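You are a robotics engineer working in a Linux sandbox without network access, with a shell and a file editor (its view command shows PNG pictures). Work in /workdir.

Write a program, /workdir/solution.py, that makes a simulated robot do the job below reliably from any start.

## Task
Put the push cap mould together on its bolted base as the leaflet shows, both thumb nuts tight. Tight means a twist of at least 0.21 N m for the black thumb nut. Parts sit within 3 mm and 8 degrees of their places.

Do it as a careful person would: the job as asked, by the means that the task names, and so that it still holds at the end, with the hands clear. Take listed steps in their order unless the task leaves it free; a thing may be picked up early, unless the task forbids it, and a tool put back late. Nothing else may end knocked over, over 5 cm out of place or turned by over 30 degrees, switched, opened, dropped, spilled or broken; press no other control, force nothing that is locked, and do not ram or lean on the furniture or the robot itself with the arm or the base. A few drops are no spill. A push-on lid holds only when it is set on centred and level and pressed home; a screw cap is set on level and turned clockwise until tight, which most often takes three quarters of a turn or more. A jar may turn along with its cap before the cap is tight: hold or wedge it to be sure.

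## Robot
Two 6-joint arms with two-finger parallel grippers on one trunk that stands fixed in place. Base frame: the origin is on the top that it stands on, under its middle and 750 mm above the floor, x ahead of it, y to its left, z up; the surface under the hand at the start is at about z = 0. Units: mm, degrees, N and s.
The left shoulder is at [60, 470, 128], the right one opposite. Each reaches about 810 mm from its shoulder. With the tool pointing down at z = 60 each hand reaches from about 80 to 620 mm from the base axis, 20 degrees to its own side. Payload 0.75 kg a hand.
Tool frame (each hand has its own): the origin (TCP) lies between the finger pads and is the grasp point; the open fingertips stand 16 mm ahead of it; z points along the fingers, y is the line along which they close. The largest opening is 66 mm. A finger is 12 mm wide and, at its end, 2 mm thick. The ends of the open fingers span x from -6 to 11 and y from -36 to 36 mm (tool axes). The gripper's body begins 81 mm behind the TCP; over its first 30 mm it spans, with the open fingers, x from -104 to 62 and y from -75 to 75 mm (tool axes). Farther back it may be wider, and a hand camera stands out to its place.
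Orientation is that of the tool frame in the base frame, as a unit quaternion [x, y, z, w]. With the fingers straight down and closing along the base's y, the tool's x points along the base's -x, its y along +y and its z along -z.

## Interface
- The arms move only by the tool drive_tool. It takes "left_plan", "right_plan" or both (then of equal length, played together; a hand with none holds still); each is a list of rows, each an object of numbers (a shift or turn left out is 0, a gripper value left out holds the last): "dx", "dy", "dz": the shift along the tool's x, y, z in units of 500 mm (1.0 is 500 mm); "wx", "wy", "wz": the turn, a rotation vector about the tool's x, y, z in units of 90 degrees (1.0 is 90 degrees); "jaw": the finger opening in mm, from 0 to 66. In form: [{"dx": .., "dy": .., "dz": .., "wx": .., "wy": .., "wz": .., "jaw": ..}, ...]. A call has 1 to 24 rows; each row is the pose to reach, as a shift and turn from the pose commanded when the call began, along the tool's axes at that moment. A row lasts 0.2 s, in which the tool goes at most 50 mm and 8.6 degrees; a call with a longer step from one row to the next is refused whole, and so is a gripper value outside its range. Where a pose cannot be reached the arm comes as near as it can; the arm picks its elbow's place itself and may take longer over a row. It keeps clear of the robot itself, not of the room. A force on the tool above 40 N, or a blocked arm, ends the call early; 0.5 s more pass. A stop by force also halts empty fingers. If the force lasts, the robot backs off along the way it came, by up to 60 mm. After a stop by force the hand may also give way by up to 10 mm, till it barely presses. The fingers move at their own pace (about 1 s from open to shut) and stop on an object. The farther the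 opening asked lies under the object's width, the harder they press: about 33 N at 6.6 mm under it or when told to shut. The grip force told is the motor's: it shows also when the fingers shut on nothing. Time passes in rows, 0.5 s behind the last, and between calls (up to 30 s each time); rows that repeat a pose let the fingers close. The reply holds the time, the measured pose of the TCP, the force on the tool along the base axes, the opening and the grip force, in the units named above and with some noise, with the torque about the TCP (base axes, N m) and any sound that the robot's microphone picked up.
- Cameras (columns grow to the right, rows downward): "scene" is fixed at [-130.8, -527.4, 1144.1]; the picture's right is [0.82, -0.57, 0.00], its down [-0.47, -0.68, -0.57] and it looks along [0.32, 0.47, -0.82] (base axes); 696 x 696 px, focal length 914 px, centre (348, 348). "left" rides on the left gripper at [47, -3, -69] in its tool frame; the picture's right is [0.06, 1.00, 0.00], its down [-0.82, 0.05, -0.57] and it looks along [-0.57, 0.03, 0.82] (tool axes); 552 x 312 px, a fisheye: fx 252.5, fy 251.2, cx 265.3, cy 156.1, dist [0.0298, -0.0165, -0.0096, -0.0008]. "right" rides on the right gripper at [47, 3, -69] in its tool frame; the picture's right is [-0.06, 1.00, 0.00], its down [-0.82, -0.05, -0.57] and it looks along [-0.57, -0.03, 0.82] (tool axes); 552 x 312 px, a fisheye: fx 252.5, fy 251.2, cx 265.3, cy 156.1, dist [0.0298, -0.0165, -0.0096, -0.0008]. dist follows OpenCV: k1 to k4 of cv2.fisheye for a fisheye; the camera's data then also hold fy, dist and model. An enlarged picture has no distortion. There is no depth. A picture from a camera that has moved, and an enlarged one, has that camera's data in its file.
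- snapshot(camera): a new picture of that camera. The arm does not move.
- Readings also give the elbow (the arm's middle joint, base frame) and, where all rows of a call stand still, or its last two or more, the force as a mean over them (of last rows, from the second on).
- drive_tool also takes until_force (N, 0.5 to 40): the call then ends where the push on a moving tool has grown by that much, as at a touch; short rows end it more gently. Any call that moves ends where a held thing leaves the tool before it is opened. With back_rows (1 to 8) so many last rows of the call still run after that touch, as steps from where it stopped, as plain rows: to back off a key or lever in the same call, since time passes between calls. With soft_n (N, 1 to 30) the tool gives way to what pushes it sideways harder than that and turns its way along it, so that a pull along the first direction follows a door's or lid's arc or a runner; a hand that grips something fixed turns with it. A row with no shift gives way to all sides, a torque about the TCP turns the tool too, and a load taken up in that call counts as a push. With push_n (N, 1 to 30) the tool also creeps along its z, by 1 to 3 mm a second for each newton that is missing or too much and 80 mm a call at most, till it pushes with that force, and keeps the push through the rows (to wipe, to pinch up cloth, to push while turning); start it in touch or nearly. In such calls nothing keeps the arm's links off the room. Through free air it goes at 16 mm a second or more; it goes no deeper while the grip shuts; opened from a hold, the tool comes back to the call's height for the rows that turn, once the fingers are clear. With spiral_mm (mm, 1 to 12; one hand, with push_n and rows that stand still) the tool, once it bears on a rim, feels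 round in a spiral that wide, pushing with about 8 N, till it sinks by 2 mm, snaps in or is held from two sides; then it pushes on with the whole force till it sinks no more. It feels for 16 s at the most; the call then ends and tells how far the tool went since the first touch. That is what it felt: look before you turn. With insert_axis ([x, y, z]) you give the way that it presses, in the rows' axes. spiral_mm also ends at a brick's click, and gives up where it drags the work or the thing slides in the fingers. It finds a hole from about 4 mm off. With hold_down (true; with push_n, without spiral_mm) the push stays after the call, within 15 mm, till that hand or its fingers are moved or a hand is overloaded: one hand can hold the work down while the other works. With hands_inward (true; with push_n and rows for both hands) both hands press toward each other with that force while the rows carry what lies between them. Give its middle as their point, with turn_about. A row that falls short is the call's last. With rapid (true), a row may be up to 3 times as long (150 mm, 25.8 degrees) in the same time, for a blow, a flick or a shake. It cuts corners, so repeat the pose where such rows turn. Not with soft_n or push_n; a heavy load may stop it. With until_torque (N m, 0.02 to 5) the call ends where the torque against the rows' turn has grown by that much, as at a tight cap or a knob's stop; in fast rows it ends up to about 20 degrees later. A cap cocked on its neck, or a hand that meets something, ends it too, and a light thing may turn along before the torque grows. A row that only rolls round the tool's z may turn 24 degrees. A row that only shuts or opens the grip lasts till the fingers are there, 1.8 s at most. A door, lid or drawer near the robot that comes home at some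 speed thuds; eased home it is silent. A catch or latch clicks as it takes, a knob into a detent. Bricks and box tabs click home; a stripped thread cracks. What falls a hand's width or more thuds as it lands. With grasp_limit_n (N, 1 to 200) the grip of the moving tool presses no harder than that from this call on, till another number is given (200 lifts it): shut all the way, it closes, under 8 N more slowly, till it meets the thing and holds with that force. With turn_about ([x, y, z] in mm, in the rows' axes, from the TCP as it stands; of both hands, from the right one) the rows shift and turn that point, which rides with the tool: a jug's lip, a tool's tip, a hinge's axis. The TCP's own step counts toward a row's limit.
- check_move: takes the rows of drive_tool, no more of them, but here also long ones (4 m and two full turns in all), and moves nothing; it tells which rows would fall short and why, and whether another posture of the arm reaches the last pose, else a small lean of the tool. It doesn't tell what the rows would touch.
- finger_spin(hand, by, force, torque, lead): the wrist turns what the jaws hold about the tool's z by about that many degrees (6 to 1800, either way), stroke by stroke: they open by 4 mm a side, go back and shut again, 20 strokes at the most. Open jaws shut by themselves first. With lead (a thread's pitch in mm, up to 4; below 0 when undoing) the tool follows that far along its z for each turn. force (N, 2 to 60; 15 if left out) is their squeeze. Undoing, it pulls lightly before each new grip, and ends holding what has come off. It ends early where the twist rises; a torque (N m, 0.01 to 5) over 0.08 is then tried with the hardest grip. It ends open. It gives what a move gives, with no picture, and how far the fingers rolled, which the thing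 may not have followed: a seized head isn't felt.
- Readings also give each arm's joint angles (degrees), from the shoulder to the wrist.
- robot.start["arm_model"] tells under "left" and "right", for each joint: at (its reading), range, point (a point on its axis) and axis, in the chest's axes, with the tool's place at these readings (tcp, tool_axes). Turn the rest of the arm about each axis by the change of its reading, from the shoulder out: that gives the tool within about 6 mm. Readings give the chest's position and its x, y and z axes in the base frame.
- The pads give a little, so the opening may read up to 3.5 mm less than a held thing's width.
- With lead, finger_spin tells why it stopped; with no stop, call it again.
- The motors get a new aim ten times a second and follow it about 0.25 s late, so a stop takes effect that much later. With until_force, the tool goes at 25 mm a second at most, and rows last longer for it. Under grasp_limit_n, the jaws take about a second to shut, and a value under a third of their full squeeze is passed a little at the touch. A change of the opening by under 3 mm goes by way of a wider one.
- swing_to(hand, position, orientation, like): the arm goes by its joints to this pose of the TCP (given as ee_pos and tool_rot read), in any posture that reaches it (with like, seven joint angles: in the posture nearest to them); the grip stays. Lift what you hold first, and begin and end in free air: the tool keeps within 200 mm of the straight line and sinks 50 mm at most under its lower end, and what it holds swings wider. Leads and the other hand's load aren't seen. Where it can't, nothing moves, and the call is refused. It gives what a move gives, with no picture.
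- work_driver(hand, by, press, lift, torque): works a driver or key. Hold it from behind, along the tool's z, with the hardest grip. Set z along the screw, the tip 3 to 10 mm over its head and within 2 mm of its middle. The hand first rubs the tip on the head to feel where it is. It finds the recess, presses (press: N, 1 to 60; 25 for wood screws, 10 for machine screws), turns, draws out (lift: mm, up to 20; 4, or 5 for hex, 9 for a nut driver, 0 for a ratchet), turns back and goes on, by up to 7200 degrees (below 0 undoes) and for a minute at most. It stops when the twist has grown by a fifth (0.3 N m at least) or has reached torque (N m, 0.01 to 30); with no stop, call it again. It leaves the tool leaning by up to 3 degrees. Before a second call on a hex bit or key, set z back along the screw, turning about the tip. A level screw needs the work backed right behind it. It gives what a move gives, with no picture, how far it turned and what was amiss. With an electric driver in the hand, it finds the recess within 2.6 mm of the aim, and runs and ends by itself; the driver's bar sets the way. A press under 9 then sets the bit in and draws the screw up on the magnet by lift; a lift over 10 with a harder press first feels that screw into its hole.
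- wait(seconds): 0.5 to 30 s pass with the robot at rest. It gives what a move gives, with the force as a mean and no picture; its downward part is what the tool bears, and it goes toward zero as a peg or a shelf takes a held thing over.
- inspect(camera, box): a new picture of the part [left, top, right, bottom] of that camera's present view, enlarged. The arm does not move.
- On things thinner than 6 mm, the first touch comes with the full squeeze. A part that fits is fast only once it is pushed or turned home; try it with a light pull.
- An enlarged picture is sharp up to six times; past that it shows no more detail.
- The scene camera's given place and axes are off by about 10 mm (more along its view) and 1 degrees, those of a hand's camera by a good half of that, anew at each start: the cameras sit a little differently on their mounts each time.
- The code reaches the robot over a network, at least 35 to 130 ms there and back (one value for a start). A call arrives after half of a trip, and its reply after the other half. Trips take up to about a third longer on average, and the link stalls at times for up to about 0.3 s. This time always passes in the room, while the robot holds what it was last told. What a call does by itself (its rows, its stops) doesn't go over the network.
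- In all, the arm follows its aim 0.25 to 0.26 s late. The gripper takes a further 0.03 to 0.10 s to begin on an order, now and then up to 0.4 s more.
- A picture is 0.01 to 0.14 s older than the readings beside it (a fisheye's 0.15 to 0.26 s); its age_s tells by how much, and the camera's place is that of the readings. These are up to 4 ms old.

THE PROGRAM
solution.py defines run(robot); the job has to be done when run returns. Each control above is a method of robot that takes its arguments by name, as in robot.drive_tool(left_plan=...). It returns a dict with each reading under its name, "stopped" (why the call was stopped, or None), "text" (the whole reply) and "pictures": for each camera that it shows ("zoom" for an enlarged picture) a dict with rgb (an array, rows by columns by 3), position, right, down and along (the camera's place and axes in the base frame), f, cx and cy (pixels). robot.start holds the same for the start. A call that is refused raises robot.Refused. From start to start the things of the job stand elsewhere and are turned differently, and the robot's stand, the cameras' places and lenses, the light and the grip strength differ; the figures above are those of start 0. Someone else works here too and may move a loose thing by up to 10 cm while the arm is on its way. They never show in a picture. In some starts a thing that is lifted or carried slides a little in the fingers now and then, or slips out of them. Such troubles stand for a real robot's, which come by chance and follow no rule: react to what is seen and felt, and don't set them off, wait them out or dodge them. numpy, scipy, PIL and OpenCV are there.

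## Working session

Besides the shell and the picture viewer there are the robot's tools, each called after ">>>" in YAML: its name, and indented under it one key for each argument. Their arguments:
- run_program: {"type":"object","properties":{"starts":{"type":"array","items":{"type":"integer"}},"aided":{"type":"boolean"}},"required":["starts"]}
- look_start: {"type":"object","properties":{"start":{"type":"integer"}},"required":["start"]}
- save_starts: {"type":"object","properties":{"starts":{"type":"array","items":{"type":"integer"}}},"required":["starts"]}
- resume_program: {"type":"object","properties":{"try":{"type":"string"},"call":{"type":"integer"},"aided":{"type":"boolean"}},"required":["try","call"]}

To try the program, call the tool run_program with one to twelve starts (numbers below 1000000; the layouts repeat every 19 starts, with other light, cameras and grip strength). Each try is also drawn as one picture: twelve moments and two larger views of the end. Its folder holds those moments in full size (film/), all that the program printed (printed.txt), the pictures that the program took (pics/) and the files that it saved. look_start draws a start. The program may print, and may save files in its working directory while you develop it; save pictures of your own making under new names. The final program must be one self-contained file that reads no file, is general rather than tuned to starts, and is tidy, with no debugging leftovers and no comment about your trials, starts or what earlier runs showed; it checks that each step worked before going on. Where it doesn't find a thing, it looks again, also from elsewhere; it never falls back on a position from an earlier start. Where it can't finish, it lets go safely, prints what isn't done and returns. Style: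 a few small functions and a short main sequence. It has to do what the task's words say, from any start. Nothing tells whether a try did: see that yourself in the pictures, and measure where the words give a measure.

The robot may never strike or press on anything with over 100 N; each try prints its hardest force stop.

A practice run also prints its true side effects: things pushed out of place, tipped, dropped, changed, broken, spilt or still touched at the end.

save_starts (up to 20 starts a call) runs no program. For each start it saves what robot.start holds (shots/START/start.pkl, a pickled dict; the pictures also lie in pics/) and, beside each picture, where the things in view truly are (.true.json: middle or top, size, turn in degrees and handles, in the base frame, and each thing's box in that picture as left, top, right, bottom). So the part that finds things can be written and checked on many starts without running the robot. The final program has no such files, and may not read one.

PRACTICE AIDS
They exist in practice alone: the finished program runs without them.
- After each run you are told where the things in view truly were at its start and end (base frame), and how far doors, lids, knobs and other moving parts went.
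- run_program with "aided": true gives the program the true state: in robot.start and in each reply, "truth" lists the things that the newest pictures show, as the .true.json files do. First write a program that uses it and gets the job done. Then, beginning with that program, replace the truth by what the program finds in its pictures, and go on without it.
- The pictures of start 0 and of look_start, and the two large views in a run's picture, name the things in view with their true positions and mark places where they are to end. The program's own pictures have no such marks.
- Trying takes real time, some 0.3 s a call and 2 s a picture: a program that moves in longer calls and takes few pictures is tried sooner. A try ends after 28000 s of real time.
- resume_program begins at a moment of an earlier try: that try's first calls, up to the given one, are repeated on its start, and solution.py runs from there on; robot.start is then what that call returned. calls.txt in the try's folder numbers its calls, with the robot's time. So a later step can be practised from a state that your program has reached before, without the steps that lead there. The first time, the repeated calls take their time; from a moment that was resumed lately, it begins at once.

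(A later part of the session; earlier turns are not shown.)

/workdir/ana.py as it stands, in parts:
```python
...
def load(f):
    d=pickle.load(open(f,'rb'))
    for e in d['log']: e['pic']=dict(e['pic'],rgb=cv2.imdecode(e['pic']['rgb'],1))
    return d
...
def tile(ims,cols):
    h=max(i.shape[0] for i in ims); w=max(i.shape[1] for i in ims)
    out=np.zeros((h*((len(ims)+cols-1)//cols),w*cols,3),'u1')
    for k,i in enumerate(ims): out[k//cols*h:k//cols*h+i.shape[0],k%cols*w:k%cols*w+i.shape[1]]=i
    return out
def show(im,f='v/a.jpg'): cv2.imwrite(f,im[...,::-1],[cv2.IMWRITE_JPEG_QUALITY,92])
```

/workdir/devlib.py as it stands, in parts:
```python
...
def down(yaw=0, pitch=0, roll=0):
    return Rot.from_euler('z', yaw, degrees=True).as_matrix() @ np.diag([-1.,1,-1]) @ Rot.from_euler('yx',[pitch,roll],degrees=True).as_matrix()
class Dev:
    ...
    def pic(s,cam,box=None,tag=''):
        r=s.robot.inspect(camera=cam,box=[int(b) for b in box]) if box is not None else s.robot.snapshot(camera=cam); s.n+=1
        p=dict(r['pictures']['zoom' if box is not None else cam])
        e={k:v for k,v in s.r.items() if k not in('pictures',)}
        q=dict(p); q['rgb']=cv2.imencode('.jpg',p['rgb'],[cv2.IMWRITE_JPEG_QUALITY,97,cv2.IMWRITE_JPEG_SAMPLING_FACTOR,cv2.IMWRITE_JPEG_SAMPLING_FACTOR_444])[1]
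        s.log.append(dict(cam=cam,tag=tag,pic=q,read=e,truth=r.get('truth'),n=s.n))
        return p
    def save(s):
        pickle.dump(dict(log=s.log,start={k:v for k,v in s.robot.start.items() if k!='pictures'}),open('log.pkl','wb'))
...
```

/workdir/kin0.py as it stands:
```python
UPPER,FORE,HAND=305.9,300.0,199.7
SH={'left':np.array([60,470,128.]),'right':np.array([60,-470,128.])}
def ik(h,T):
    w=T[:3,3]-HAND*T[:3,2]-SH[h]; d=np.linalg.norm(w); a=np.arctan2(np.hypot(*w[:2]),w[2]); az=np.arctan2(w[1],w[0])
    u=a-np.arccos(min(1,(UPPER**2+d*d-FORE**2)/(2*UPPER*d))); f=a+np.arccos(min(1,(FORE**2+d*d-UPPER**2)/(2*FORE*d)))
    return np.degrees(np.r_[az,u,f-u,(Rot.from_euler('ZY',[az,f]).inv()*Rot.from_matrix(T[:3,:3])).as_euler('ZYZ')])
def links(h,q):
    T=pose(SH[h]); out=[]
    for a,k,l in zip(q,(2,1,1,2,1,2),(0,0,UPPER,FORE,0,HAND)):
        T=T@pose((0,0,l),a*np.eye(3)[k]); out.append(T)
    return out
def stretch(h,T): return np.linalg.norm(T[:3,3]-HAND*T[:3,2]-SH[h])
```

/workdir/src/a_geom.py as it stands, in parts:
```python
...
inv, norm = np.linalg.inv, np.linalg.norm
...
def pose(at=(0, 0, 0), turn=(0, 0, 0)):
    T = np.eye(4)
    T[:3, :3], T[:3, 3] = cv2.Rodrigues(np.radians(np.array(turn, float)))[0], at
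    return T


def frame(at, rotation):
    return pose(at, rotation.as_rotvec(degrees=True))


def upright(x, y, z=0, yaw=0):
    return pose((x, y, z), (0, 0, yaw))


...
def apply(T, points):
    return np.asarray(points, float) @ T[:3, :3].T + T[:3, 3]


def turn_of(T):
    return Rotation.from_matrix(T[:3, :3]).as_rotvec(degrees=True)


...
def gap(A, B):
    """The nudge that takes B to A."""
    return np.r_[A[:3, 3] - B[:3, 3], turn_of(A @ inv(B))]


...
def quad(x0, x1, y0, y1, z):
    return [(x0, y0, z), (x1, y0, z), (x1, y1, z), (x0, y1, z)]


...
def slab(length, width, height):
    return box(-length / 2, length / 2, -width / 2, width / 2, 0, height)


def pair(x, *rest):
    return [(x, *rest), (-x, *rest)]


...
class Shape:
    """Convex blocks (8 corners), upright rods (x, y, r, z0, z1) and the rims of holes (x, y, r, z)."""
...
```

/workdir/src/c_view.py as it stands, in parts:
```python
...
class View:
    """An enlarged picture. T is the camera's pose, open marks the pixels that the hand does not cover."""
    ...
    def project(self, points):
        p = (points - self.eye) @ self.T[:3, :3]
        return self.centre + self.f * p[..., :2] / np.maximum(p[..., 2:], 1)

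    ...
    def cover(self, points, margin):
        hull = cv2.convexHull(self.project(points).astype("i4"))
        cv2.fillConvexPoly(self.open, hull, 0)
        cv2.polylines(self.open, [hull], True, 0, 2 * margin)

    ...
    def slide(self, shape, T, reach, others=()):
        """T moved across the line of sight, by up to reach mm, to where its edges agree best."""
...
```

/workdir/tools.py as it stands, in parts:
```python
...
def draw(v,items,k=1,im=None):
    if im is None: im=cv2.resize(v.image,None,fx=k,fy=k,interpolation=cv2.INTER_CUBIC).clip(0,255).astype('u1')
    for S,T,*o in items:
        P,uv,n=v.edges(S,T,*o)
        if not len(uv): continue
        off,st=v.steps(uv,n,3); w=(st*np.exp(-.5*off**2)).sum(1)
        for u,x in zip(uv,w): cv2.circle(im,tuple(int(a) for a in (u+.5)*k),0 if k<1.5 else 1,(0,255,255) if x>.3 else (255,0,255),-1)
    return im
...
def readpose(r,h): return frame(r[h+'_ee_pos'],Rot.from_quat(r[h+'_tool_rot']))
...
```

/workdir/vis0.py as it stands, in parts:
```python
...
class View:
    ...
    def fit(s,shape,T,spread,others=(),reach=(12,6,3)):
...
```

View /workdir/v/a.jpg

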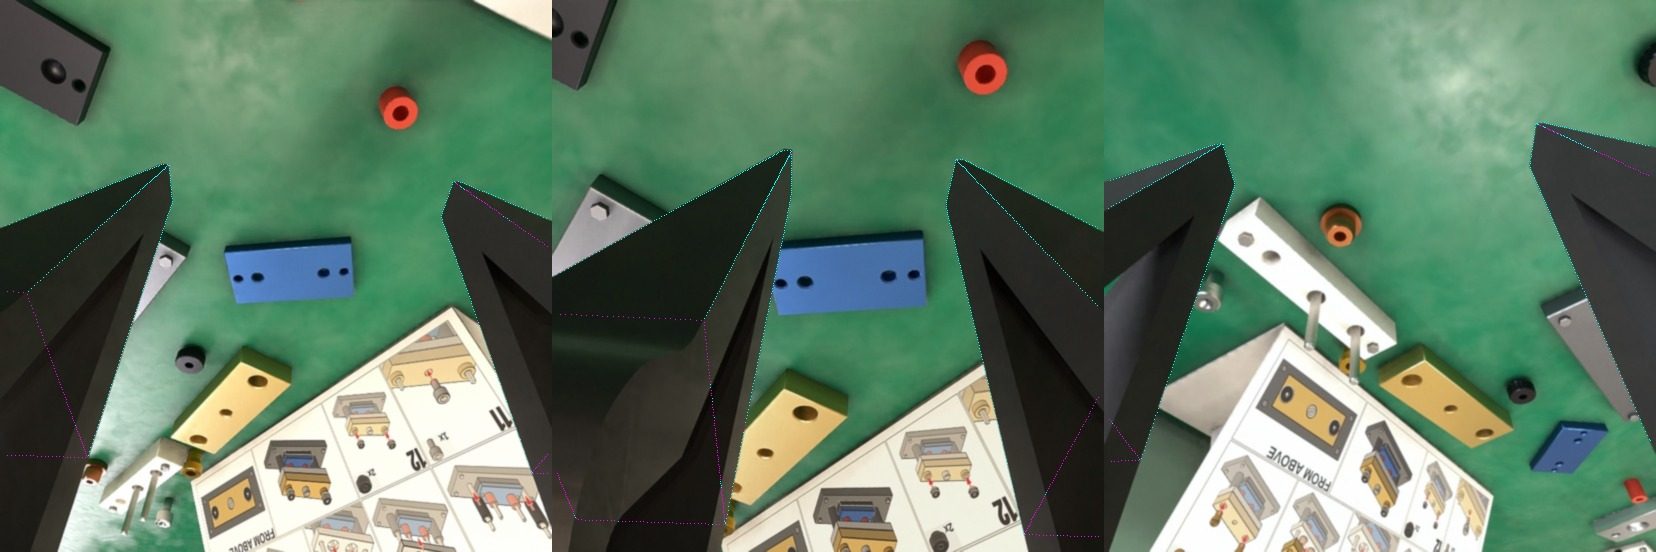

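```bash
cd /workdir
cat > e4.py <<'E'
def run(robot):
    D=Dev(robot); moves=[]; rng=np.random.default_rng(1)
    T=robot.start['truth']; T=T['things'] if isinstance(T,dict) else T
    pin=max((t['centre'] for t in T if 'pin' in t['name']),key=lambda c:c[1]); B=np.array([pin[0]-175,pin[1]+200,16.])
    aim={}
    def read(h): return frame(D.pose(h)[0],Rot.from_matrix(D.pose(h)[1]))
    def fr(p,R): return frame(p,Rot.from_matrix(R))
    for h in SH:
        p,R=D.pose(h); aim[h]=fr(np.round(p),down())
        D.r=robot.swing_to(hand=h,position=aim[h][:3,3].tolist(),orientation=[0,1,0,0],like=D.r[h+'_joint angles'])
    def go(h,G,tag='',hold=1):
        q0,q1=ik(h,aim[h]),ik(h,G)
        for n in range(1,200):
            P=[links(h,q0+(q1-q0)*i/n)[-1] for i in range(n+1)]
            if all(norm(gap(a,b)[:3])<45 and norm(gap(a,b)[3:])<8.3 for a,b in zip(P,P[1:])): break
        if min(p[2,3] for p in P)<160 or max(p[0,3] for p in P)>B[0]+100: return False
        P=P[1:]+[G]*hold
        while P:
            rows=[dict(zip(('dx','dy','dz','wx','wy','wz'),map(float,np.r_[(inv(aim[h])@p)[:3,3]/500,turn_of(inv(aim[h])@p)/90]))) for p in P[:18]]
            D.r=robot.drive_tool(**{h+'_plan':rows}); aim[h]=P[:18][-1]; P=P[18:]
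            if D.r['stopped']: print(D.r['stopped'])
        moves.append((h,tag,G,read(h),D.r[h+'_contact_force'])); return True
    for h,sg in (('left',1),('right',-1)): go(h,fr([330,sg*430,280],down()))
    for h,sg in (('left',1),('right',-1)):
        D.pic(h,[135,50,395,310],'open'); k=0
        for _ in range(20000):
            R=down(rng.uniform(-150,150)-sg*60,rng.choice([0,0,-15,-30,15]),rng.choice([0,0,10,-10]))
            d=R@np.array([-np.sin(a:=np.radians(rng.uniform(8,22))),rng.uniform(-.3,.3),np.cos(a)])
            G=fr(B-d*rng.uniform(230,330)-R@[47,0,-69],R); q=ik(h,G)
            if stretch(h,G)>580 or G[2,3]<165 or G[0,3]>B[0]+70 or G[0,3]<140 or q[4]>122 or q[4]<25 or abs(q[3])>60 or abs(q[5])>165: continue
            if not go(h,G): continue
            D.pic(h,[95,0,435,140],'base'); D.log[-1]['aim']=G; k+=1
            if k%6==0:
                for j in (0,3,5):
                    for s in (1,-1):
                        if go(h,links(h,q+s*3*np.eye(6)[j])[-1],hold=0) and go(h,G) and k==6+j*6-(6 if j else 0):
                            D.pic(h,[95,0,435,140],'base'); D.log[-1]['aim']=G; D.log[-1]['from']=(j,s)
            if k>=28: break
        go(h,fr([B[0]-40,B[1]+sg*130,240],down())); go(h,fr([330,sg*430,280],down()))
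    D.log.append(dict(D.log[0],tag='moves',moves=moves,base=B)); D.save()
E
cat src/a_geom.py kin0.py devlib.py e4.py > solution.py && python3 -c "
import solution as s, numpy as np
T=s.frame([300,100,200],s.Rot.from_matrix(s.down(-40,-10))); q=s.ik('left',T); print(q, s.gap(s.links('left',q)[-1],T))"
```

```text
[-58.46  20.77  72.54   3.23  77.21 -18.91] [ 0. -0. -0. -0. -0. -0.]
```

>>> run_program:
  starts: [5,16]
  aided: true

```text
start 5: the simulator could not run this start; take another

start 16: the program ran to its end; ended at 285 s after 236 calls; force stops 0; side effects: none; picture: runs/008_start16/film.png
truly, at the start (base frame, mm): black ejector plate middle [154.0, 247.0, 6.0], turned -104.0 degrees; blue retainer plate middle [325.0, 161.0, 5.0], turned -123.0 degrees; silver core plate middle [403.0, 318.0, 8.0], turned -66.0 degrees; gold cavity plate middle [400.0, -67.0, 10.0], turned -135.0 degrees; ejector pin middle [430.0, -200.0, 39.0], turned -90.0 degrees; red buffer middle [262.0, 379.0, 11.0], turned -60.0 degrees; grey spacer middle [385.0, 51.0, 22.0], turned -64.0 degrees; copper core middle [145.0, -224.0, 11.0], turned 38.0 degrees; brass guide bush middle [351.0, -173.0, 13.0], turned 100.0 degrees; ejector pin middle [430.0, -250.0, 39.0], turned -90.0 degrees; red buffer middle [227.0, 301.0, 11.0], turned 75.0 degrees; grey spacer middle [311.0, -279.0, 22.0], turned 53.0 degrees; copper core middle [24.0, -182.0, 11.0], turned -43.0 degrees; brass guide bush middle [504.0, -280.0, 13.0], turned -167.0 degrees; steel sprue bush middle [211.0, -383.0, 16.0], turned -147.0 degrees; black thumb nut middle [150.0, -95.0, 8.0], turned 130.0 degrees
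truly, at the end (base frame, mm): black ejector plate middle [154.0, 247.0, 6.0], turned -104.0 degrees; blue retainer plate middle [325.0, 161.0, 5.0], turned -123.0 degrees; silver core plate middle [403.0, 318.0, 8.0], turned -66.0 degrees; gold cavity plate middle [400.0, -67.0, 10.0], turned -135.0 degrees; ejector pin middle [430.0, -200.0, 39.0], turned -90.0 degrees; red buffer middle [262.0, 379.0, 11.0], turned -60.0 degrees; grey spacer middle [385.0, 51.0, 22.0], turned -64.0 degrees; copper core middle [145.0, -224.0, 11.0], turned 38.0 degrees; brass guide bush middle [351.0, -173.0, 13.0], turned 100.0 degrees; ejector pin middle [430.0, -250.0, 39.0], turned -90.0 degrees; red buffer middle [227.0, 301.0, 11.0], turned 75.0 degrees; grey spacer middle [311.0, -279.0, 22.0], turned 53.0 degrees; copper core middle [24.0, -182.0, 11.0], turned -43.0 degrees; brass guide bush middle [504.0, -280.0, 13.0], turned -167.0 degrees; steel sprue bush middle [211.0, -383.0, 16.0], turned -147.0 degrees; black thumb nut middle [150.0, -95.0, 8.0], turned 130.0 degrees
```

>>> run_program:
  starts: [4,13]
  aided: true

```text
start 4: the program ran to its end; ended at 32 s after 4 calls; force stops 0; side effects: none; picture: runs/009_start4/film.png
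truly, at the start (base frame, mm): black ejector plate middle [35.0, 129.0, 6.0], turned 14.0 degrees; blue retainer plate middle [306.0, 239.0, 5.0], turned -58.0 degrees; silver core plate middle [199.0, 325.0, 8.0], turned -92.0 degrees; gold cavity plate middle [373.0, -4.0, 10.0], turned 104.0 degrees; ejector pin middle [380.0, -150.0, 39.0], turned -90.0 degrees; red buffer middle [431.0, 402.0, 11.0], turned 33.0 degrees; grey spacer middle [194.0, -150.0, 22.0], turned 42.0 degrees; copper core middle [110.0, -48.0, 11.0], turned 57.0 degrees; brass guide bush middle [471.0, -276.0, 13.0], turned -172.0 degrees; ejector pin middle [380.0, -200.0, 39.0], turned -90.0 degrees; red buffer middle [258.0, 330.0, 11.0], turned -178.0 degrees; grey spacer middle [104.0, -209.0, 22.0], turned 92.0 degrees; copper core middle [299.0, -323.0, 11.0], turned -177.0 degrees; brass guide bush middle [170.0, -96.0, 13.0], turned -109.0 degrees; steel sprue bush middle [258.0, -276.0, 16.0], turned -16.0 degrees; black thumb nut middle [485.0, -194.0, 8.0], turned -89.0 degrees
truly, at the end (base frame, mm): black ejector plate middle [35.0, 129.0, 6.0], turned 14.0 degrees; blue retainer plate middle [306.0, 239.0, 5.0], turned -58.0 degrees; silver core plate middle [199.0, 325.0, 8.0], turned -92.0 degrees; gold cavity plate middle [373.0, -4.0, 10.0], turned 104.0 degrees; ejector pin middle [380.0, -150.0, 39.0], turned -90.0 degrees; red buffer middle [431.0, 402.0, 11.0], turned 33.0 degrees; grey spacer middle [194.0, -150.0, 22.0], turned 42.0 degrees; copper core middle [110.0, -48.0, 11.0], turned 57.0 degrees; brass guide bush middle [471.0, -276.0, 13.0], turned -172.0 degrees; ejector pin middle [380.0, -200.0, 39.0], turned -90.0 degrees; red buffer middle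 [258.0, 330.0, 11.0], turned -178.0 degrees; grey spacer middle [104.0, -209.0, 22.0], turned 92.0 degrees; copper core middle [299.0, -323.0, 11.0], turned -177.0 degrees; brass guide bush middle [170.0, -96.0, 13.0], turned -109.0 degrees; steel sprue bush middle [258.0, -276.0, 16.0], turned -16.0 degrees; black thumb nut middle [485.0, -194.0, 8.0], turned -89.0 degrees

start 13: the program ran to its end; ended at 255 s after 230 calls; force stops 0; side effects: none; picture: runs/009_start13/film.png
truly, at the start (base frame, mm): black ejector plate middle [231.0, 354.0, 6.0], turned 23.0 degrees; blue retainer plate middle [488.0, 265.0, 5.0], turned -97.0 degrees; silver core plate middle [462.0, 451.0, 8.0], turned -11.0 degrees; gold cavity plate middle [488.0, 87.0, 10.0], turned -90.0 degrees; ejector pin middle [480.0, -100.0, 39.0], turned -90.0 degrees; red buffer middle [240.0, 568.0, 11.0], turned -140.0 degrees; grey spacer middle [329.0, 275.0, 22.0], turned 80.0 degrees; copper core middle [339.0, -113.0, 11.0], turned -165.0 degrees; brass guide bush middle [347.0, -262.0, 13.0], turned -131.0 degrees; ejector pin middle [480.0, -150.0, 39.0], turned -90.0 degrees; red buffer middle [200.0, 160.0, 11.0], turned 110.0 degrees; grey spacer middle [428.0, 135.0, 22.0], turned 76.0 degrees; copper core middle [217.0, 17.0, 11.0], turned -4.0 degrees; brass guide bush middle [196.0, 88.0, 13.0], turned -11.0 degrees; steel sprue bush middle [355.0, -166.0, 16.0], turned 41.0 degrees; black thumb nut middle [318.0, -56.0, 8.0], turned -180.0 degrees
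truly, at the end (base frame, mm): black ejector plate middle [231.0, 354.0, 6.0], turned 23.0 degrees; blue retainer plate middle [488.0, 265.0, 5.0], turned -97.0 degrees; silver core plate middle [462.0, 451.0, 8.0], turned -11.0 degrees; gold cavity plate middle [488.0, 87.0, 10.0], turned -90.0 degrees; ejector pin middle [480.0, -100.0, 39.0], turned -90.0 degrees; red buffer middle [240.0, 568.0, 11.0], turned -140.0 degrees; grey spacer middle [329.0, 275.0, 22.0], turned 80.0 degrees; copper core middle [339.0, -113.0, 11.0], turned -165.0 degrees; brass guide bush middle [347.0, -262.0, 13.0], turned -131.0 degrees; ejector pin middle [480.0, -150.0, 39.0], turned -90.0 degrees; red buffer middle [200.0, 160.0, 11.0], turned 110.0 degrees; grey spacer middle [428.0, 135.0, 22.0], turned 76.0 degrees; copper core middle [217.0, 17.0, 11.0], turned -4.0 degrees; brass guide bush middle [196.0, 88.0, 13.0], turned -11.0 degrees; steel sprue bush middle [355.0, -166.0, 16.0], turned 41.0 degrees; black thumb nut middle [318.0, -56.0, 8.0], turned -180.0 degrees
```

```bash
cd /workdir; ls runs | tail -5; for s in 008_start16 009_start4 009_start13; do cp runs/$s/log.pkl data/err${s##*start}.pkl; done; ls -la data; df -h /workdir | tail -1; du -sh runs
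```

```text
007_start9
008_start16
008_start5
009_start13
009_start4
total 41888
drwxr-xr-x 2 agent agent    4096 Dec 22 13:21 .
drwxr-xr-x 9 agent agent    4096 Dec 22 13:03 ..
-rw-r--r-- 1 agent agent 3870062 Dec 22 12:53 cal18.pkl
-rw-r--r-- 1 agent agent 3588816 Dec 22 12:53 cal7.pkl
-rw-r--r-- 1 agent agent 7322446 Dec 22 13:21 err13.pkl
-rw-r--r-- 1 agent agent 8065191 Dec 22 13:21 err16.pkl
-rw-r--r-- 1 agent agent  183403 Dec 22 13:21 err4.pkl
-rw-r--r-- 1 agent agent    4067 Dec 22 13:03 fing.pkl
-rw-r--r-- 1 agent agent 2841135 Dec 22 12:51 geo13.pkl
-rw-r--r-- 1 agent agent 3025224 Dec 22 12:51 geo18.pkl
-rw-r--r-- 1 agent agent 2194681 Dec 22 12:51 geo7.pkl
-rw-r--r-- 1 agent agent 2724589 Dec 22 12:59 sur11.pkl
-rw-r--r-- 1 agent agent 3107388 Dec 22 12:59 sur16.pkl
-rw-r--r-- 1 agent agent 3226067 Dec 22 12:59 sur2.pkl
-rw-r--r-- 1 agent agent 2707697 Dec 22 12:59 sur9.pkl
/dev/vda        252G  1.8G   80G   3% /
301M	runs
```

```bash
cd /workdir && stat -c '%y %n' solution.py runs/008_start16 runs/008_start16/* runs/008_start5 runs/008_start5/* runs/009_start13/* runs/009_start4/*; ls -l --time-style=full-iso runs/009_start13/pics | awk '{print $7,$9}' | grep png | sed -n '1,16p;$p'; head -c 900 runs/009_start13/calls.txt
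```

```text
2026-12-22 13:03:28.080874114 +0000 solution.py
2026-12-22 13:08:17.512886322 +0000 runs/008_start16
1970-01-01 00:00:00.000000000 +0000 runs/008_start16/calls.txt
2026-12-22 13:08:17.440886319 +0000 runs/008_start16/film
1970-01-01 00:00:00.000000000 +0000 runs/008_start16/film.png
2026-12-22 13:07:32.604884428 +0000 runs/008_start16/log.pkl
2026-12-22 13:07:19.784469252 +0000 runs/008_start16/pics
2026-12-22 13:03:48.767298030 +0000 runs/008_start16/printed.txt
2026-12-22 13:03:48.442249968 +0000 runs/008_start16/solution.py
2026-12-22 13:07:46.624885019 +0000 runs/008_start5
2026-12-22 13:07:46.632885020 +0000 runs/008_start5/log.pkl
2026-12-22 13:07:40.903438457 +0000 runs/008_start5/pics
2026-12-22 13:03:46.268874881 +0000 runs/008_start5/printed.txt
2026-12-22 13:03:45.945597742 +0000 runs/008_start5/solution.py
1970-01-01 00:00:00.000000000 +0000 runs/009_start13/calls.txt
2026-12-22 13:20:59.300918453 +0000 runs/009_start13/film
1970-01-01 00:00:00.000000000 +0000 runs/009_start13/film.png
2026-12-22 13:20:45.724917880 +0000 runs/009_start13/log.pkl
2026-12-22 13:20:41.902799981 +0000 runs/009_start13/pics
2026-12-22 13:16:09.577595529 +0000 runs/009_start13/printed.txt
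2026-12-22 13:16:09.259533121 +0000 runs/009_start13/solution.py
1970-01-01 00:00:00.000000000 +0000 runs/009_start4/calls.txt
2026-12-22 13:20:01.640916021 +0000 runs/009_start4/film
1970-01-01 00:00:00.000000000 +0000 runs/009_start4/film.png
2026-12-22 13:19:54.472148176 +0000 runs/009_start4/log.pkl
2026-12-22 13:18:54.698768913 +0000 runs/009_start4/pics
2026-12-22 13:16:11.864630445 +0000 runs/009_start4/printed.txt
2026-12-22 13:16:11.538626091 +0000 runs/009_start4/solution.py
00:00:00.000000000 000_left.png
00:00:00.000000000 000_right.png
00:00:00.000000000 000_scene.png
00:00:00.000000000 006_zoom.png
00:00:00.000000000 008_zoom.png
00:00:00.000000000 010_zoom.png
00:00:00.000000000 013_zoom.png
00:00:00.000000000 015_zoom.png
00:00:00.000000000 017_zoom.png
00:00:00.000000000 020_zoom.png
00:00:00.000000000 023_zoom.png
00:00:00.000000000 026_zoom.png
00:00:00.000000000 038_zoom.png
00:00:00.000000000 041_zoom.png
00:00:00.000000000 043_zoom.png
00:00:00.000000000 046_zoom.png
00:00:00.000000000 258_zoom.png
1 0.8 s swing_to
2 1.6 s swing_to
3 3.4 s drive_tool
4 6.6 s drive_tool
5 6.6 s inspect
6 9.6 s drive_tool
7 9.6 s inspect
8 11.4 s drive_tool
9 11.4 s inspect
10 14.8 s drive_tool
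11 14.8 s inspect
12 16.4 s drive_tool
13 16.4 s inspect
14 18.8 s drive_tool
15 18.9 s inspect
16 22.6 s drive_tool
17 22.7 s inspect
18 23.4 s drive_tool
19 24.4 s drive_tool
20 24.4 s inspect
21 25.2 s drive_tool
22 26.2 s drive_tool
23 26.2 s inspect
24 27.0 s drive_tool
25 27.9 s drive_tool
26 28.7 s drive_tool
27 29.6 s drive_tool
28 30.5 s drive_tool
29 31.4 s drive_tool
30 32.2 s drive_tool
31 33.1 s drive_tool
32 36.1 s drive_tool
33 36.2 s inspect
34 39.0 s drive_tool
35 39.1 s inspect
36 43.3 s drive_tool
37 43.3 s inspect
38 45.9 s drive_tool
39 46.0 s inspect
40 47.5 s drive_tool
41 47.6 s inspect
42 49.5 s drive_tool
43 49.6 s inspect
44 50.3 s drive_tool
45 51.3 s drive_tool
46 52.0 s drive_tool
```

```bash
cd /workdir && cat > t4.py <<'E'
from tools import *
exec(open('kin0.py').read())
def fing(o): return Shape([np.array(quad(-.7,9.3,o/2-.2,o/2+1.3,16)+quad(-19.8,18.2,o/2+5,o/2+24.4,-34))*(1,s,1) for s in(1,-1)])
def fing2(o): return Shape([np.array(quad(-.7,9.3,o/2-.2,o/2+1.3,16)+quad(-31.3,23.5,o/2+8.1,o/2+38.3,-64))*(1,s,1) for s in(1,-1)])
B=16
BASE=Shape([slab(208,82,B)],pair(64,0,6,B,B+84)+pair(64,0,3.9,B+87,B+104)+pair(43,0,3,B,B+24.5)+pair(94,30,4.85,B,B+4.1)+pair(94,-30,4.85,B,B+4.1))
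if __name__=='__main__':
  out={}
  for f in('err13','err16'):
    L=load(f'data/{f}.pkl')['log']; b=L[-1]['base']
    for h in SH:
        es=[e for e in L[:-1] if e['cam']==h]
        N=frame((47,(-2.8 if h=='left' else 2.8),-68.9),Rot.from_matrix([(inv(readpose(e['read'],h))@View(e['pic']).T)[:3,:3] for e in es]).mean())
        e=es[0]; v=View(e['pic']); v.T=N; S=fing(e['read'][h+'_opening'])
        c=[v.fit(S,v.slide(S,pose(N[:3,2]*d),16),[5,5,5,.5,.5,.5],reaches=(20,10,5)) for d in range(-15,16,3)]
        F,q,_=max(c,key=lambda c:c[1]); M=inv(F)@N; print(f,h,gap(F,np.eye(4)),q)
        R=[]
        for e in es[1:]:
            v=View(e['pic']); rd=v.given@inv(N); v.T=rd@M
            for bl in fing2(66).blocks: v.cover(apply(rd,bl),5)
            c=[v.fit(BASE,v.slide(BASE,upright(*b[:2],0,90+y),60),[10,10,10,3,3,3],reaches=(20,12,8,5,3)) for y in(-4,0,4)]
            T,q,H=max(c,key=lambda c:c[1]); T,q,H=v.fit(BASE,T,[10,10,10,3,3,3],reaches=(5,3))
            R.append(dict(rd=rd,rel=inv(v.T)@T,q=q,H=H,aim=e['aim'],fr=e.get('from'),C=v.T)); print('%.2f'%q,end=' ')
        print(); out[f,h]=dict(R=R,M=M,N=N,b=b)
  pickle.dump(out,open('data/errfit.pkl','wb'))
E
time python3 t4.py
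cat > t5.py <<'E'
from tools import *
from scipy.optimize import least_squares
exec(open('kin0.py').read())
D=pickle.load(open('data/errfit.pkl','rb'))
def loads(h,q):
    Ls=links(h,q); pts=[(Ls[2][:3,3],1.,2),(Ls[3][:3,3],.6,3),(apply(Ls[5],(-10,0,-110)),.9,6)]
    return np.array([sum(m*np.cross(p-Ls[j][:3,3],(0,0,-9.81e-3))@Ls[j][:3,k] for p,m,n in pts if j<n) for j,k in enumerate((2,1,1,2,1,2))])
for (f,h),d in D.items():
    R=[r for r in d['R'] if r['q']>.55]
    for r in R: r['j']=ik(h,r['rd']); r['l']=loads(h,r['j'])
    for name,sg in (('off',(3,1e-3,.3,.3)),('off+mount',(3,1e-3,3,1)),('off+sag+mount',(3,.5,3,1))):
        def res(x,raw=False):
            M=pose(x[12:15],x[15:18])@d['M']; Bp=upright(*(d['b'][:2]+x[18:20]),x[21],90+x[20])
            g=np.array([gap(links(h,r['j']+x[:6]+x[6:12]*r['l'])[-1]@M@r['rel'],Bp) for r in R])
            if raw: return g
            return np.r_[(g/[.5,.5,.5,.2,.2,.2]).ravel(),x[:6]/sg[0],x[6:12]/sg[1],x[12:15]/sg[2],x[15:18]/sg[3],x[18:]/[3,3,.3,.3]]
        s=least_squares(res,np.zeros(22),loss='soft_l1',f_scale=3); x=s.x; g=res(x,True)
        print(f,h,name,len(R),g.std(0))
    print('  off',x[:6],'sag',x[6:12],'mount',x[12:18],'base',x[18:])
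    for r,gg in zip(R,g):
        if r['fr']: print('    ',r['fr'],gg,r['j']-ik(h,r['aim']))
E
python3 t5.py
```

```text
err13 left [-11.64   4.48   4.38  -0.36  -1.23  -0.22] 0.49218451902831933
0.66 0.66 0.78 0.67 0.70 0.70 0.68 0.67 0.69 0.71 0.73 0.76 0.72 0.75 0.71 0.66 0.71 0.77 0.74 0.65 0.65 0.65 0.72 0.76 0.74 0.68 0.78 0.65 0.70 0.76 0.71 0.80 
err13 right [ 2.03  4.41 -9.5  -0.39 -0.52  0.37] 0.6790145037967994
0.72 0.70 0.77 0.74 0.59 0.70 0.70 0.70 0.70 0.75 0.65 0.69 0.71 0.68 0.70 0.67 0.63 0.64 0.59 0.63 0.62 0.64 0.70 0.70 0.58 0.74 0.60 0.62 0.68 0.65 0.68 0.68 
err16 left [-1.13 -0.73  0.01  0.32 -0.31  0.28] 0.6689659436273727
0.77 0.85 0.78 0.80 0.82 0.80 0.80 0.80 0.80 0.82 0.74 0.85 0.68 0.79 0.85 0.84 0.78 0.81 0.76 0.81 0.81 0.82 0.79 0.83 0.79 0.82 0.85 0.71 0.79 0.78 0.81 0.78 
err16 right [-6.63 -1.91  5.56 -0.56 -1.06  0.27] 0.5698489479107307
0.67 0.79 0.65 0.81 0.72 0.67 0.65 0.66 0.77 0.61 0.71 0.79 0.80 0.72 0.73 0.75 0.73 0.68 0.77 0.79 0.79 0.79 0.79 0.70 0.76 0.71 0.74 0.72 0.77 0.81 0.72 0.76 
err13 left off 32 [0.79 0.77 0.66 0.24 0.5  0.16]
err13 left off+mount 32 [0.75 0.8  0.64 0.25 0.51 0.16]
err13 left off+sag+mount 32 [0.77 0.7  0.57 0.21 0.4  0.13]
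  off [-1.12 -0.54 -2.1   2.88  0.78 -1.22] sag [ 0.    0.02  0.51  1.15 -0.13 -0.04] mount [-1.3   0.12  0.29  0.04 -0.93 -0.13] base [-4.05  2.5   0.14 -0.2 ]
     (0, 1) [ 0.37  0.64 -0.6   0.23 -0.57 -0.06] [-0.06  0.97  0.18 -0.27  0.03  0.  ]
     (0, -1) [ 0.6   0.8  -0.74  0.24 -0.6  -0.04] [-0.17  0.96  0.65 -0.19 -0.39 -0.07]
     (3, 1) [-0.22 -0.15  0.14  0.26 -0.19 -0.27] [-0.07  0.82  0.3   0.11  0.4   0.07]
     (3, -1) [ 0.34  0.14 -0.12  0.27 -0.23 -0.23] [-0.06  0.86  0.11 -0.05  0.4   0.08]
err13 right off 32 [0.68 0.88 1.14 0.28 0.37 0.17]
err13 right off+mount 32 [0.68 0.88 1.15 0.28 0.37 0.17]
err13 right off+sag+mount 32 [0.67 0.82 1.09 0.26 0.37 0.18]
  off [ 0.63  0.2  -1.58 -0.73 -1.83 -1.46] sag [ 0.   -0.03  0.33  0.43 -0.41 -0.09] mount [-0.72 -0.22  1.22 -0.35 -0.71 -0.16] base [ 2.74  1.93  0.17 -0.05]
     (0, 1) [-0.95 -0.1   1.48 -0.38  0.9  -0.05] [ 0.03  0.76  0.86  0.05 -0.3   0.07]
     (0, -1) [-0.88 -0.4   1.41 -0.46  0.91 -0.07] [-0.31  0.73  0.93  0.28  0.01  0.05]
     (3, 1) [-0.8   0.23  1.69 -0.1  -0.21 -0.09] [-0.17  1.49  0.39  0.24  0.07 -0.09]
     (3, -1) [-1.19  0.42 -0.33  0.26 -0.53  0.06] [-0.17  1.46  0.39  0.1   0.2  -0.09]
err16 left off 32 [0.42 0.64 0.73 0.19 0.27 0.11]
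err16 left off+mount 32 [0.41 0.64 0.73 0.2  0.27 0.11]
err16 left off+sag+mount 32 [0.41 0.63 0.71 0.2  0.27 0.1 ]
  off [ 1.73 -0.38  0.65 -4.88 -0.04  0.48] sag [ 0.    0.03 -0.11  0.2   0.15  0.01] mount [-0.43 -0.18  0.25  0.05 -0.82  0.05] base [-0.05 -2.11  0.06 -0.09]
     (0, 1) [ 0.01  0.21 -0.27 -0.02 -0.   -0.03] [-0.09  0.35  1.19  0.24 -0.02 -0.22]
     (0, -1) [-0.05  0.08 -0.06 -0.   -0.1  -0.02] [-0.29  0.34  1.16  0.28  0.19 -0.23]
     (3, 1) [-1.18 -2.06  0.69 -0.24  0.62 -0.  ] [-0.25  0.56  0.7   0.22  0.09 -0.13]
     (3, -1) [0.37 0.24 0.55 0.03 0.27 0.05] [-0.25  0.65  0.5   0.18  0.14 -0.13]
err16 right off 32 [0.41 0.34 0.8  0.24 0.29 0.08]
err16 right off+mount 32 [0.41 0.34 0.8  0.23 0.29 0.08]
err16 right off+sag+mount 32 [0.41 0.36 0.77 0.24 0.28 0.09]
  off [ 0.88  0.37 -1.28 -3.14  0.48 -0.95] sag [-0.   -0.    0.28 -0.27 -0.32  0.  ] mount [-0.44 -0.05 -0.49  0.05 -0.99 -0.11] base [-0.38 -2.86  0.05 -0.03]
     (0, 1) [ 0.28 -0.44 -0.14  0.1  -0.32 -0.04] [ 0.13  1.73  0.33 -0.   -0.15 -0.01]
     (0, -1) [ 0.36  0.15 -0.37  0.14 -0.29 -0.01] [-0.15  1.67  0.26  0.08  0.16  0.  ]
     (3, 1) [ 0.41 -0.18  0.11 -0.15 -0.07  0.02] [-0.08  0.72  0.78 -0.03 -0.41 -0.14]
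     (3, -1) [-0.06 -0.2   0.03 -0.09 -0.01  0.05] [-0.09  0.73  0.78 -0.37 -0.13 -0.17]
real	0m32.407s
user	0m30.041s
sys	0m2.326s
```

```bash
cd /workdir && cat > t6.py <<'E'
from tools import *
exec(open('kin0.py').read())
D=pickle.load(open('data/errfit.pkl','rb'))
def loads(h,q):
    Ls=links(h,q); pts=[(Ls[2][:3,3],1.,2),(Ls[3][:3,3],.6,3),(apply(Ls[5],(-10,0,-110)),.9,6)]
    return np.array([sum(m*np.cross(p-Ls[j][:3,3],(0,0,-9.81e-3))@Ls[j][:3,k] for p,m,n in pts if j<n) for j,k in enumerate((2,1,1,2,1,2))])
for (f,h),d in D.items():
    R=d['R']; Bp=upright(*d['b'][:2],0,90)
    for r in R: r['j']=ik(h,r['rd']); r['l']=loads(h,r['j']); r['lag']=ik(h,r['aim'])-r['j']
    M=pose((-.7,0,.3),(0,-.87,0))@d['M']; off=np.zeros(6)
    for name,fe in (('none',lambda r:np.zeros(6)),('none',lambda r:np.zeros(6)),('load',lambda r:r['l']),('sgnload',lambda r:np.tanh(r['l']/.05)),('lag',lambda r:r['lag']),('tanh lag .1',lambda r:np.tanh(r['lag']/.1)),('tanh lag .03',lambda r:np.tanh(r['lag']/.03))):
        A=[];b=[];W=[]
        for r in R:
            g0=gap(links(h,r['j']+off)[-1]@M@r['rel'],Bp)
            J=np.array([gap(links(h,r['j']+off+e*.01)[-1]@M@r['rel'],Bp)-g0 for e in np.eye(6)]).T*100; r['J']=J
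            A.append(np.c_[J,J*fe(r),-np.eye(6)[:,[0,1,5]]]); b.append(-g0)
            W.append(inv(inv(r['H'])*4+J@J.T*.05**2+np.diag([.01,.01,.01,.002,.002,.002])))
        x=np.linalg.solve(sum(a.T@w@a for a,w in zip(A,W))+np.diag(1/np.r_[[3]*6,[1]*6,3,3,.3]**2),sum(a.T@w@y for a,w,y in zip(A,W,b)))
        g=np.array([a@x-y for a,y in zip(A,b)]); print(f,h,'%-13s'%name,g.std(0),x[6:12])
        if name=='none': off+=x[:6]; g1=g
    print('meas sd',np.sqrt(np.mean([np.diag(inv(r['H'])) for r in R],0)))
    if (f,h) in (('err13','left'),):
        for r,g in zip(R,g1):
            J=r['J']; w=inv(inv(r['H'])*4+np.diag([.01,.01,.01,.002,.002,.002])); dq=-np.linalg.solve(J.T@w@J+np.eye(6)/.3**2,J.T@w@g)
            print(dq,r['lag'],r['l'][3:])
E
python3 t6.py
```

```text
err13 left none          [1.05 0.97 0.86 0.26 0.5  0.14] [0. 0. 0. 0. 0. 0.]
err13 left none          [1.02 0.93 0.78 0.26 0.5  0.14] [0. 0. 0. 0. 0. 0.]
err13 left load          [0.97 0.73 0.6  0.23 0.44 0.14] [ 0.    0.01  0.62  0.73 -0.41  0.12]
err13 left sgnload       [1.07 0.86 0.62 0.23 0.47 0.13] [ 0.   -0.02  0.02  0.13 -0.01  0.04]
err13 left lag           [0.98 0.85 0.66 0.22 0.47 0.13] [ 0.01 -0.09 -0.11 -0.46 -0.09 -0.02]
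err13 left tanh lag .1   [0.99 0.86 0.69 0.23 0.49 0.14] [-0.01 -0.03 -0.03 -0.14 -0.   -0.01]
err13 left tanh lag .03  [0.99 0.86 0.69 0.23 0.49 0.14] [-0.01  0.01 -0.03 -0.12 -0.   -0.01]
meas sd [0.14 0.16 0.33 0.12 0.13 0.08]
[ 0.12 -0.09 -0.03 -0.35 -0.15  0.09] [-0.17 -0.19 -0.14  0.14 -0.15  0.21] [-0.3   0.27  0.02]
[ 0.13 -0.19  0.03 -0.23  0.08  0.28] [ 0.06 -0.47 -0.9   0.34  0.3   0.05] [-0.1   0.11  0.01]
[ 0.06  0.03 -0.05  0.13  0.19  0.01] [ 0.33 -0.73 -0.68 -0.17 -0.13 -0.44] [ 0.17  0.04 -0.01]
[-0.07  0.05  0.09  0.21 -0.11  0.01] [-0.25 -1.38  0.25  0.26 -0.35  0.42] [ 0.01  0.14 -0.01]
[ 0.04 -0.03  0.07  0.05 -0.06  0.06] [-0.19 -0.33 -0.99  0.2   0.17  0.58] [-0.01  0.07 -0.  ]
[ 0.13 -0.05 -0.29 -0.42  0.19  0.23] [-0.28 -0.62 -0.67  0.32 -0.06 -0.18] [-0.21 -0.21  0.  ]
[ 0.16 -0.06 -0.27 -0.41  0.18  0.19] [ 0.06 -0.97 -0.18  0.27 -0.03 -0.  ] [-0.21 -0.21  0.  ]
[ 0.14 -0.07 -0.29 -0.43  0.19  0.2 ] [ 0.17 -0.96 -0.65  0.19  0.39  0.07] [-0.21 -0.21  0.  ]
[ 0.18 -0.06 -0.11 -0.17 -0.16  0.07] [-0.43 -1.3   0.21  0.66 -0.01  0.03] [-0.46 -0.04  0.02]
[-0.01  0.17 -0.03  0.2   0.2   0.12] [ 0.49 -0.73 -0.13 -0.2  -0.16  0.32] [ 0.34  0.22 -0.02]
[ 0.05  0.12  0.02 -0.07  0.1   0.04] [-0.21 -0.3  -1.22  0.22  0.37  0.31] [ 0.17 -0.02  0.01]
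[-0.03  0.07 -0.1  -0.08  0.02 -0.02] [-0.   -0.51 -0.87  0.27  0.05 -0.29] [-0.1  -0.07 -0.  ]
[-0.02  0.    0.06  0.26 -0.06  0.04] [ 0.29 -1.16 -0.23 -0.07  0.15  0.35] [ 0.29 -0.02 -0.  ]
[ 0.04  0.04  0.02 -0.11  0.07  0.02] [-0.08 -0.61 -0.71  0.23 -0.23  0.38] [ 0.08 -0.06 -0.  ]
[-0.05  0.04  0.07  0.25 -0.19 -0.01] [-0.23 -1.48  0.04  0.22 -0.05 -0.44] [-0.06  0.04  0.  ]
[-0.02  0.06 -0.08 -0.36 -0.19  0.29] [-0.23 -1.12  0.07  0.35 -0.14 -0.12] [-0.43 -0.01  0.  ]
[ 0.17  0.03 -0.03  0.05  0.04  0.11] [ 0.36 -0.47 -0.96 -0.22  0.26  0.31] [-0.07  0.04  0.  ]
[ 0.11 -0.09 -0.02 -0.16  0.01  0.07] [-0.17 -0.83 -0.33  0.03 -0.2   0.36] [ 0.02 -0.2  -0.02]
[ 0.19  0.06 -0.08 -0.12  0.04  0.2 ] [ 0.28 -1.61  0.03 -0.09 -0.02  0.46] [ 0.08 -0.   -0.  ]
[-0.   -0.03  0.   -0.04  0.14 -0.17] [ 0.34 -0.46 -0.83  0.02 -0.15  0.29] [ 0.08 -0.06 -0.  ]
[ 0.11 -0.01  0.01 -0.11  0.06 -0.12] [ 0.07 -0.82 -0.3  -0.11 -0.4  -0.07] [ 0.08 -0.06 -0.  ]
[ 0.07 -0.03  0.   -0.15  0.09 -0.13] [ 0.06 -0.86 -0.11  0.05 -0.4  -0.08] [ 0.08 -0.06 -0.  ]
[ 0.13 -0.   -0.02 -0.14 -0.06  0.15] [-0.35 -1.2   0.    0.42 -0.02 -0.45] [-0.27  0.11  0.02]
[ 0.18  0.1  -0.07 -0.13  0.04  0.12] [ 0.19 -0.47 -0.82  0.08  0.    0.26] [ 0.06  0.04 -0.  ]
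[-0.02  0.08 -0.12 -0.02 -0.11  0.01] [-0.06 -0.86 -0.12  0.21 -0.31  0.33] [-0.02 -0.19 -0.02]
[ 0.05 -0.12  0.05 -0.04  0.13 -0.19] [-0.34 -0.97  0.35  0.18 -0.27  0.31] [ 0.07 -0.06 -0.  ]
[-0.02  0.17 -0.18  0.21  0.11  0.12] [ 0.41 -2.04  0.4  -0.12 -0.32 -0.22] [ 0.11 -0.06  0.  ]
[ 0.22  0.02 -0.11 -0.2  -0.16  0.09] [-0.29 -1.45  0.37  0.56 -0.15 -0.72] [-0.45 -0.12  0.  ]
[ 0.07  0.01 -0.08 -0.07 -0.14  0.08] [ 0.3  -0.42 -0.8   0.26  0.07  0.19] [-0.17 -0.08  0.01]
[ 0.1   0.11 -0.06  0.08  0.17  0.1 ] [ 0.38 -1.67 -0.02 -0.14  0.04 -0.12] [ 0.11 -0.07  0.  ]
[ 0.1   0.03 -0.07 -0.12 -0.01  0.09] [-0.13 -1.74  0.13  0.14 -0.2   0.41] [-0.01  0.06  0.  ]
[ 0.11  0.16 -0.04 -0.1  -0.06  0.17] [ 0.45 -1.07 -0.09 -0.16  0.04  0.55] [0.23 0.19 0.01]
err13 right none          [0.72 1.25 1.21 0.4  0.41 0.21] [0. 0. 0. 0. 0. 0.]
err13 right none          [0.71 1.27 1.22 0.4  0.41 0.21] [0. 0. 0. 0. 0. 0.]
err13 right load          [0.72 1.2  1.08 0.39 0.4  0.21] [ 0.   -0.04  0.49  0.37 -0.66 -0.82]
err13 right sgnload       [0.73 1.22 1.16 0.39 0.41 0.2 ] [ 0.   -0.01  0.01  0.08 -0.15 -0.3 ]
err13 right lag           [0.79 1.21 1.16 0.4  0.41 0.18] [ 0.02  0.02 -0.04 -0.19 -0.11 -0.23]
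err13 right tanh lag .1   [0.78 1.22 1.2  0.4  0.41 0.19] [ 0.01  0.08 -0.01 -0.04 -0.01 -0.07]
err13 right tanh lag .03  [0.77 1.22 1.2  0.4  0.41 0.19] [ 0.02  0.22 -0.   -0.03  0.01 -0.06]
meas sd [0.14 0.15 0.28 0.1  0.13 0.07]
err16 left none          [0.72 0.74 0.89 0.22 0.27 0.13] [0. 0. 0. 0. 0. 0.]
err16 left none          [0.52 0.76 0.82 0.22 0.27 0.11] [0. 0. 0. 0. 0. 0.]
err16 left load          [0.39 0.77 0.79 0.23 0.25 0.11] [ 0.    0.02 -0.16  0.38  0.33 -0.13]
err16 left sgnload       [0.36 0.75 0.84 0.22 0.26 0.11] [ 0.   -0.01  0.01  0.08  0.04 -0.08]
err16 left lag           [0.48 0.74 0.82 0.22 0.26 0.11] [ 0.08  0.02 -0.01 -0.09 -0.09 -0.03]
err16 left tanh lag .1   [0.47 0.73 0.82 0.22 0.26 0.11] [ 0.01  0.38 -0.01 -0.06 -0.03 -0.01]
err16 left tanh lag .03  [0.48 0.73 0.83 0.22 0.26 0.11] [ 0.01  0.01 -0.01 -0.04 -0.02 -0.01]
meas sd [0.12 0.13 0.3  0.11 0.12 0.07]
err16 right none          [0.53 0.39 0.8  0.23 0.31 0.09] [0. 0. 0. 0. 0. 0.]
err16 right none          [0.51 0.38 0.83 0.23 0.31 0.08] [0. 0. 0. 0. 0. 0.]
err16 right load          [0.51 0.39 0.79 0.23 0.31 0.08] [ 0.   -0.    0.17 -0.03 -0.21 -0.12]
err16 right sgnload       [0.51 0.37 0.83 0.23 0.31 0.09] [ 0.    0.   -0.   -0.01 -0.   -0.05]
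err16 right lag           [0.52 0.36 0.79 0.23 0.32 0.08] [-0.01 -0.04 -0.03 -0.05 -0.04 -0.05]
err16 right tanh lag .1   [0.51 0.38 0.82 0.23 0.32 0.08] [-0.   -0.02 -0.01 -0.01  0.   -0.03]
err16 right tanh lag .03  [0.51 0.38 0.82 0.23 0.32 0.08] [ 0.   -0.01 -0.01 -0.01  0.01 -0.02]
meas sd [0.1  0.13 0.3  0.11 0.12 0.06]
```

```bash
cd /workdir
rm -f v/a.jpg; cat > t7.py <<'E'
from t4 import *
D=pickle.load(open('data/errfit.pkl','rb')); ims=[]
for f,h,k in(('err13','left',5),('err13','right',5),('err16','left',19)):
    L=load(f'data/{f}.pkl')['log']; es=[e for e in L[:-1] if e['cam']==h][1:]
    v=View(es[k]['pic']); r=D[f,h]['R'][k]; v.T=r['C']; T=v.T@r['rel']; v.image=es[k]['pic']['rgb'].astype('f4')
    im=draw(v,[(BASE,T)],3); c=(v.project(apply(T,(0,0,40)))*3).astype(int).clip(330,552*3-330); ims.append(im[c[1]-330:c[1]+330,c[0]-330:c[0]+330])
show(tile(ims,3))
E
python3 t7.py
```

```text
(no output)
```

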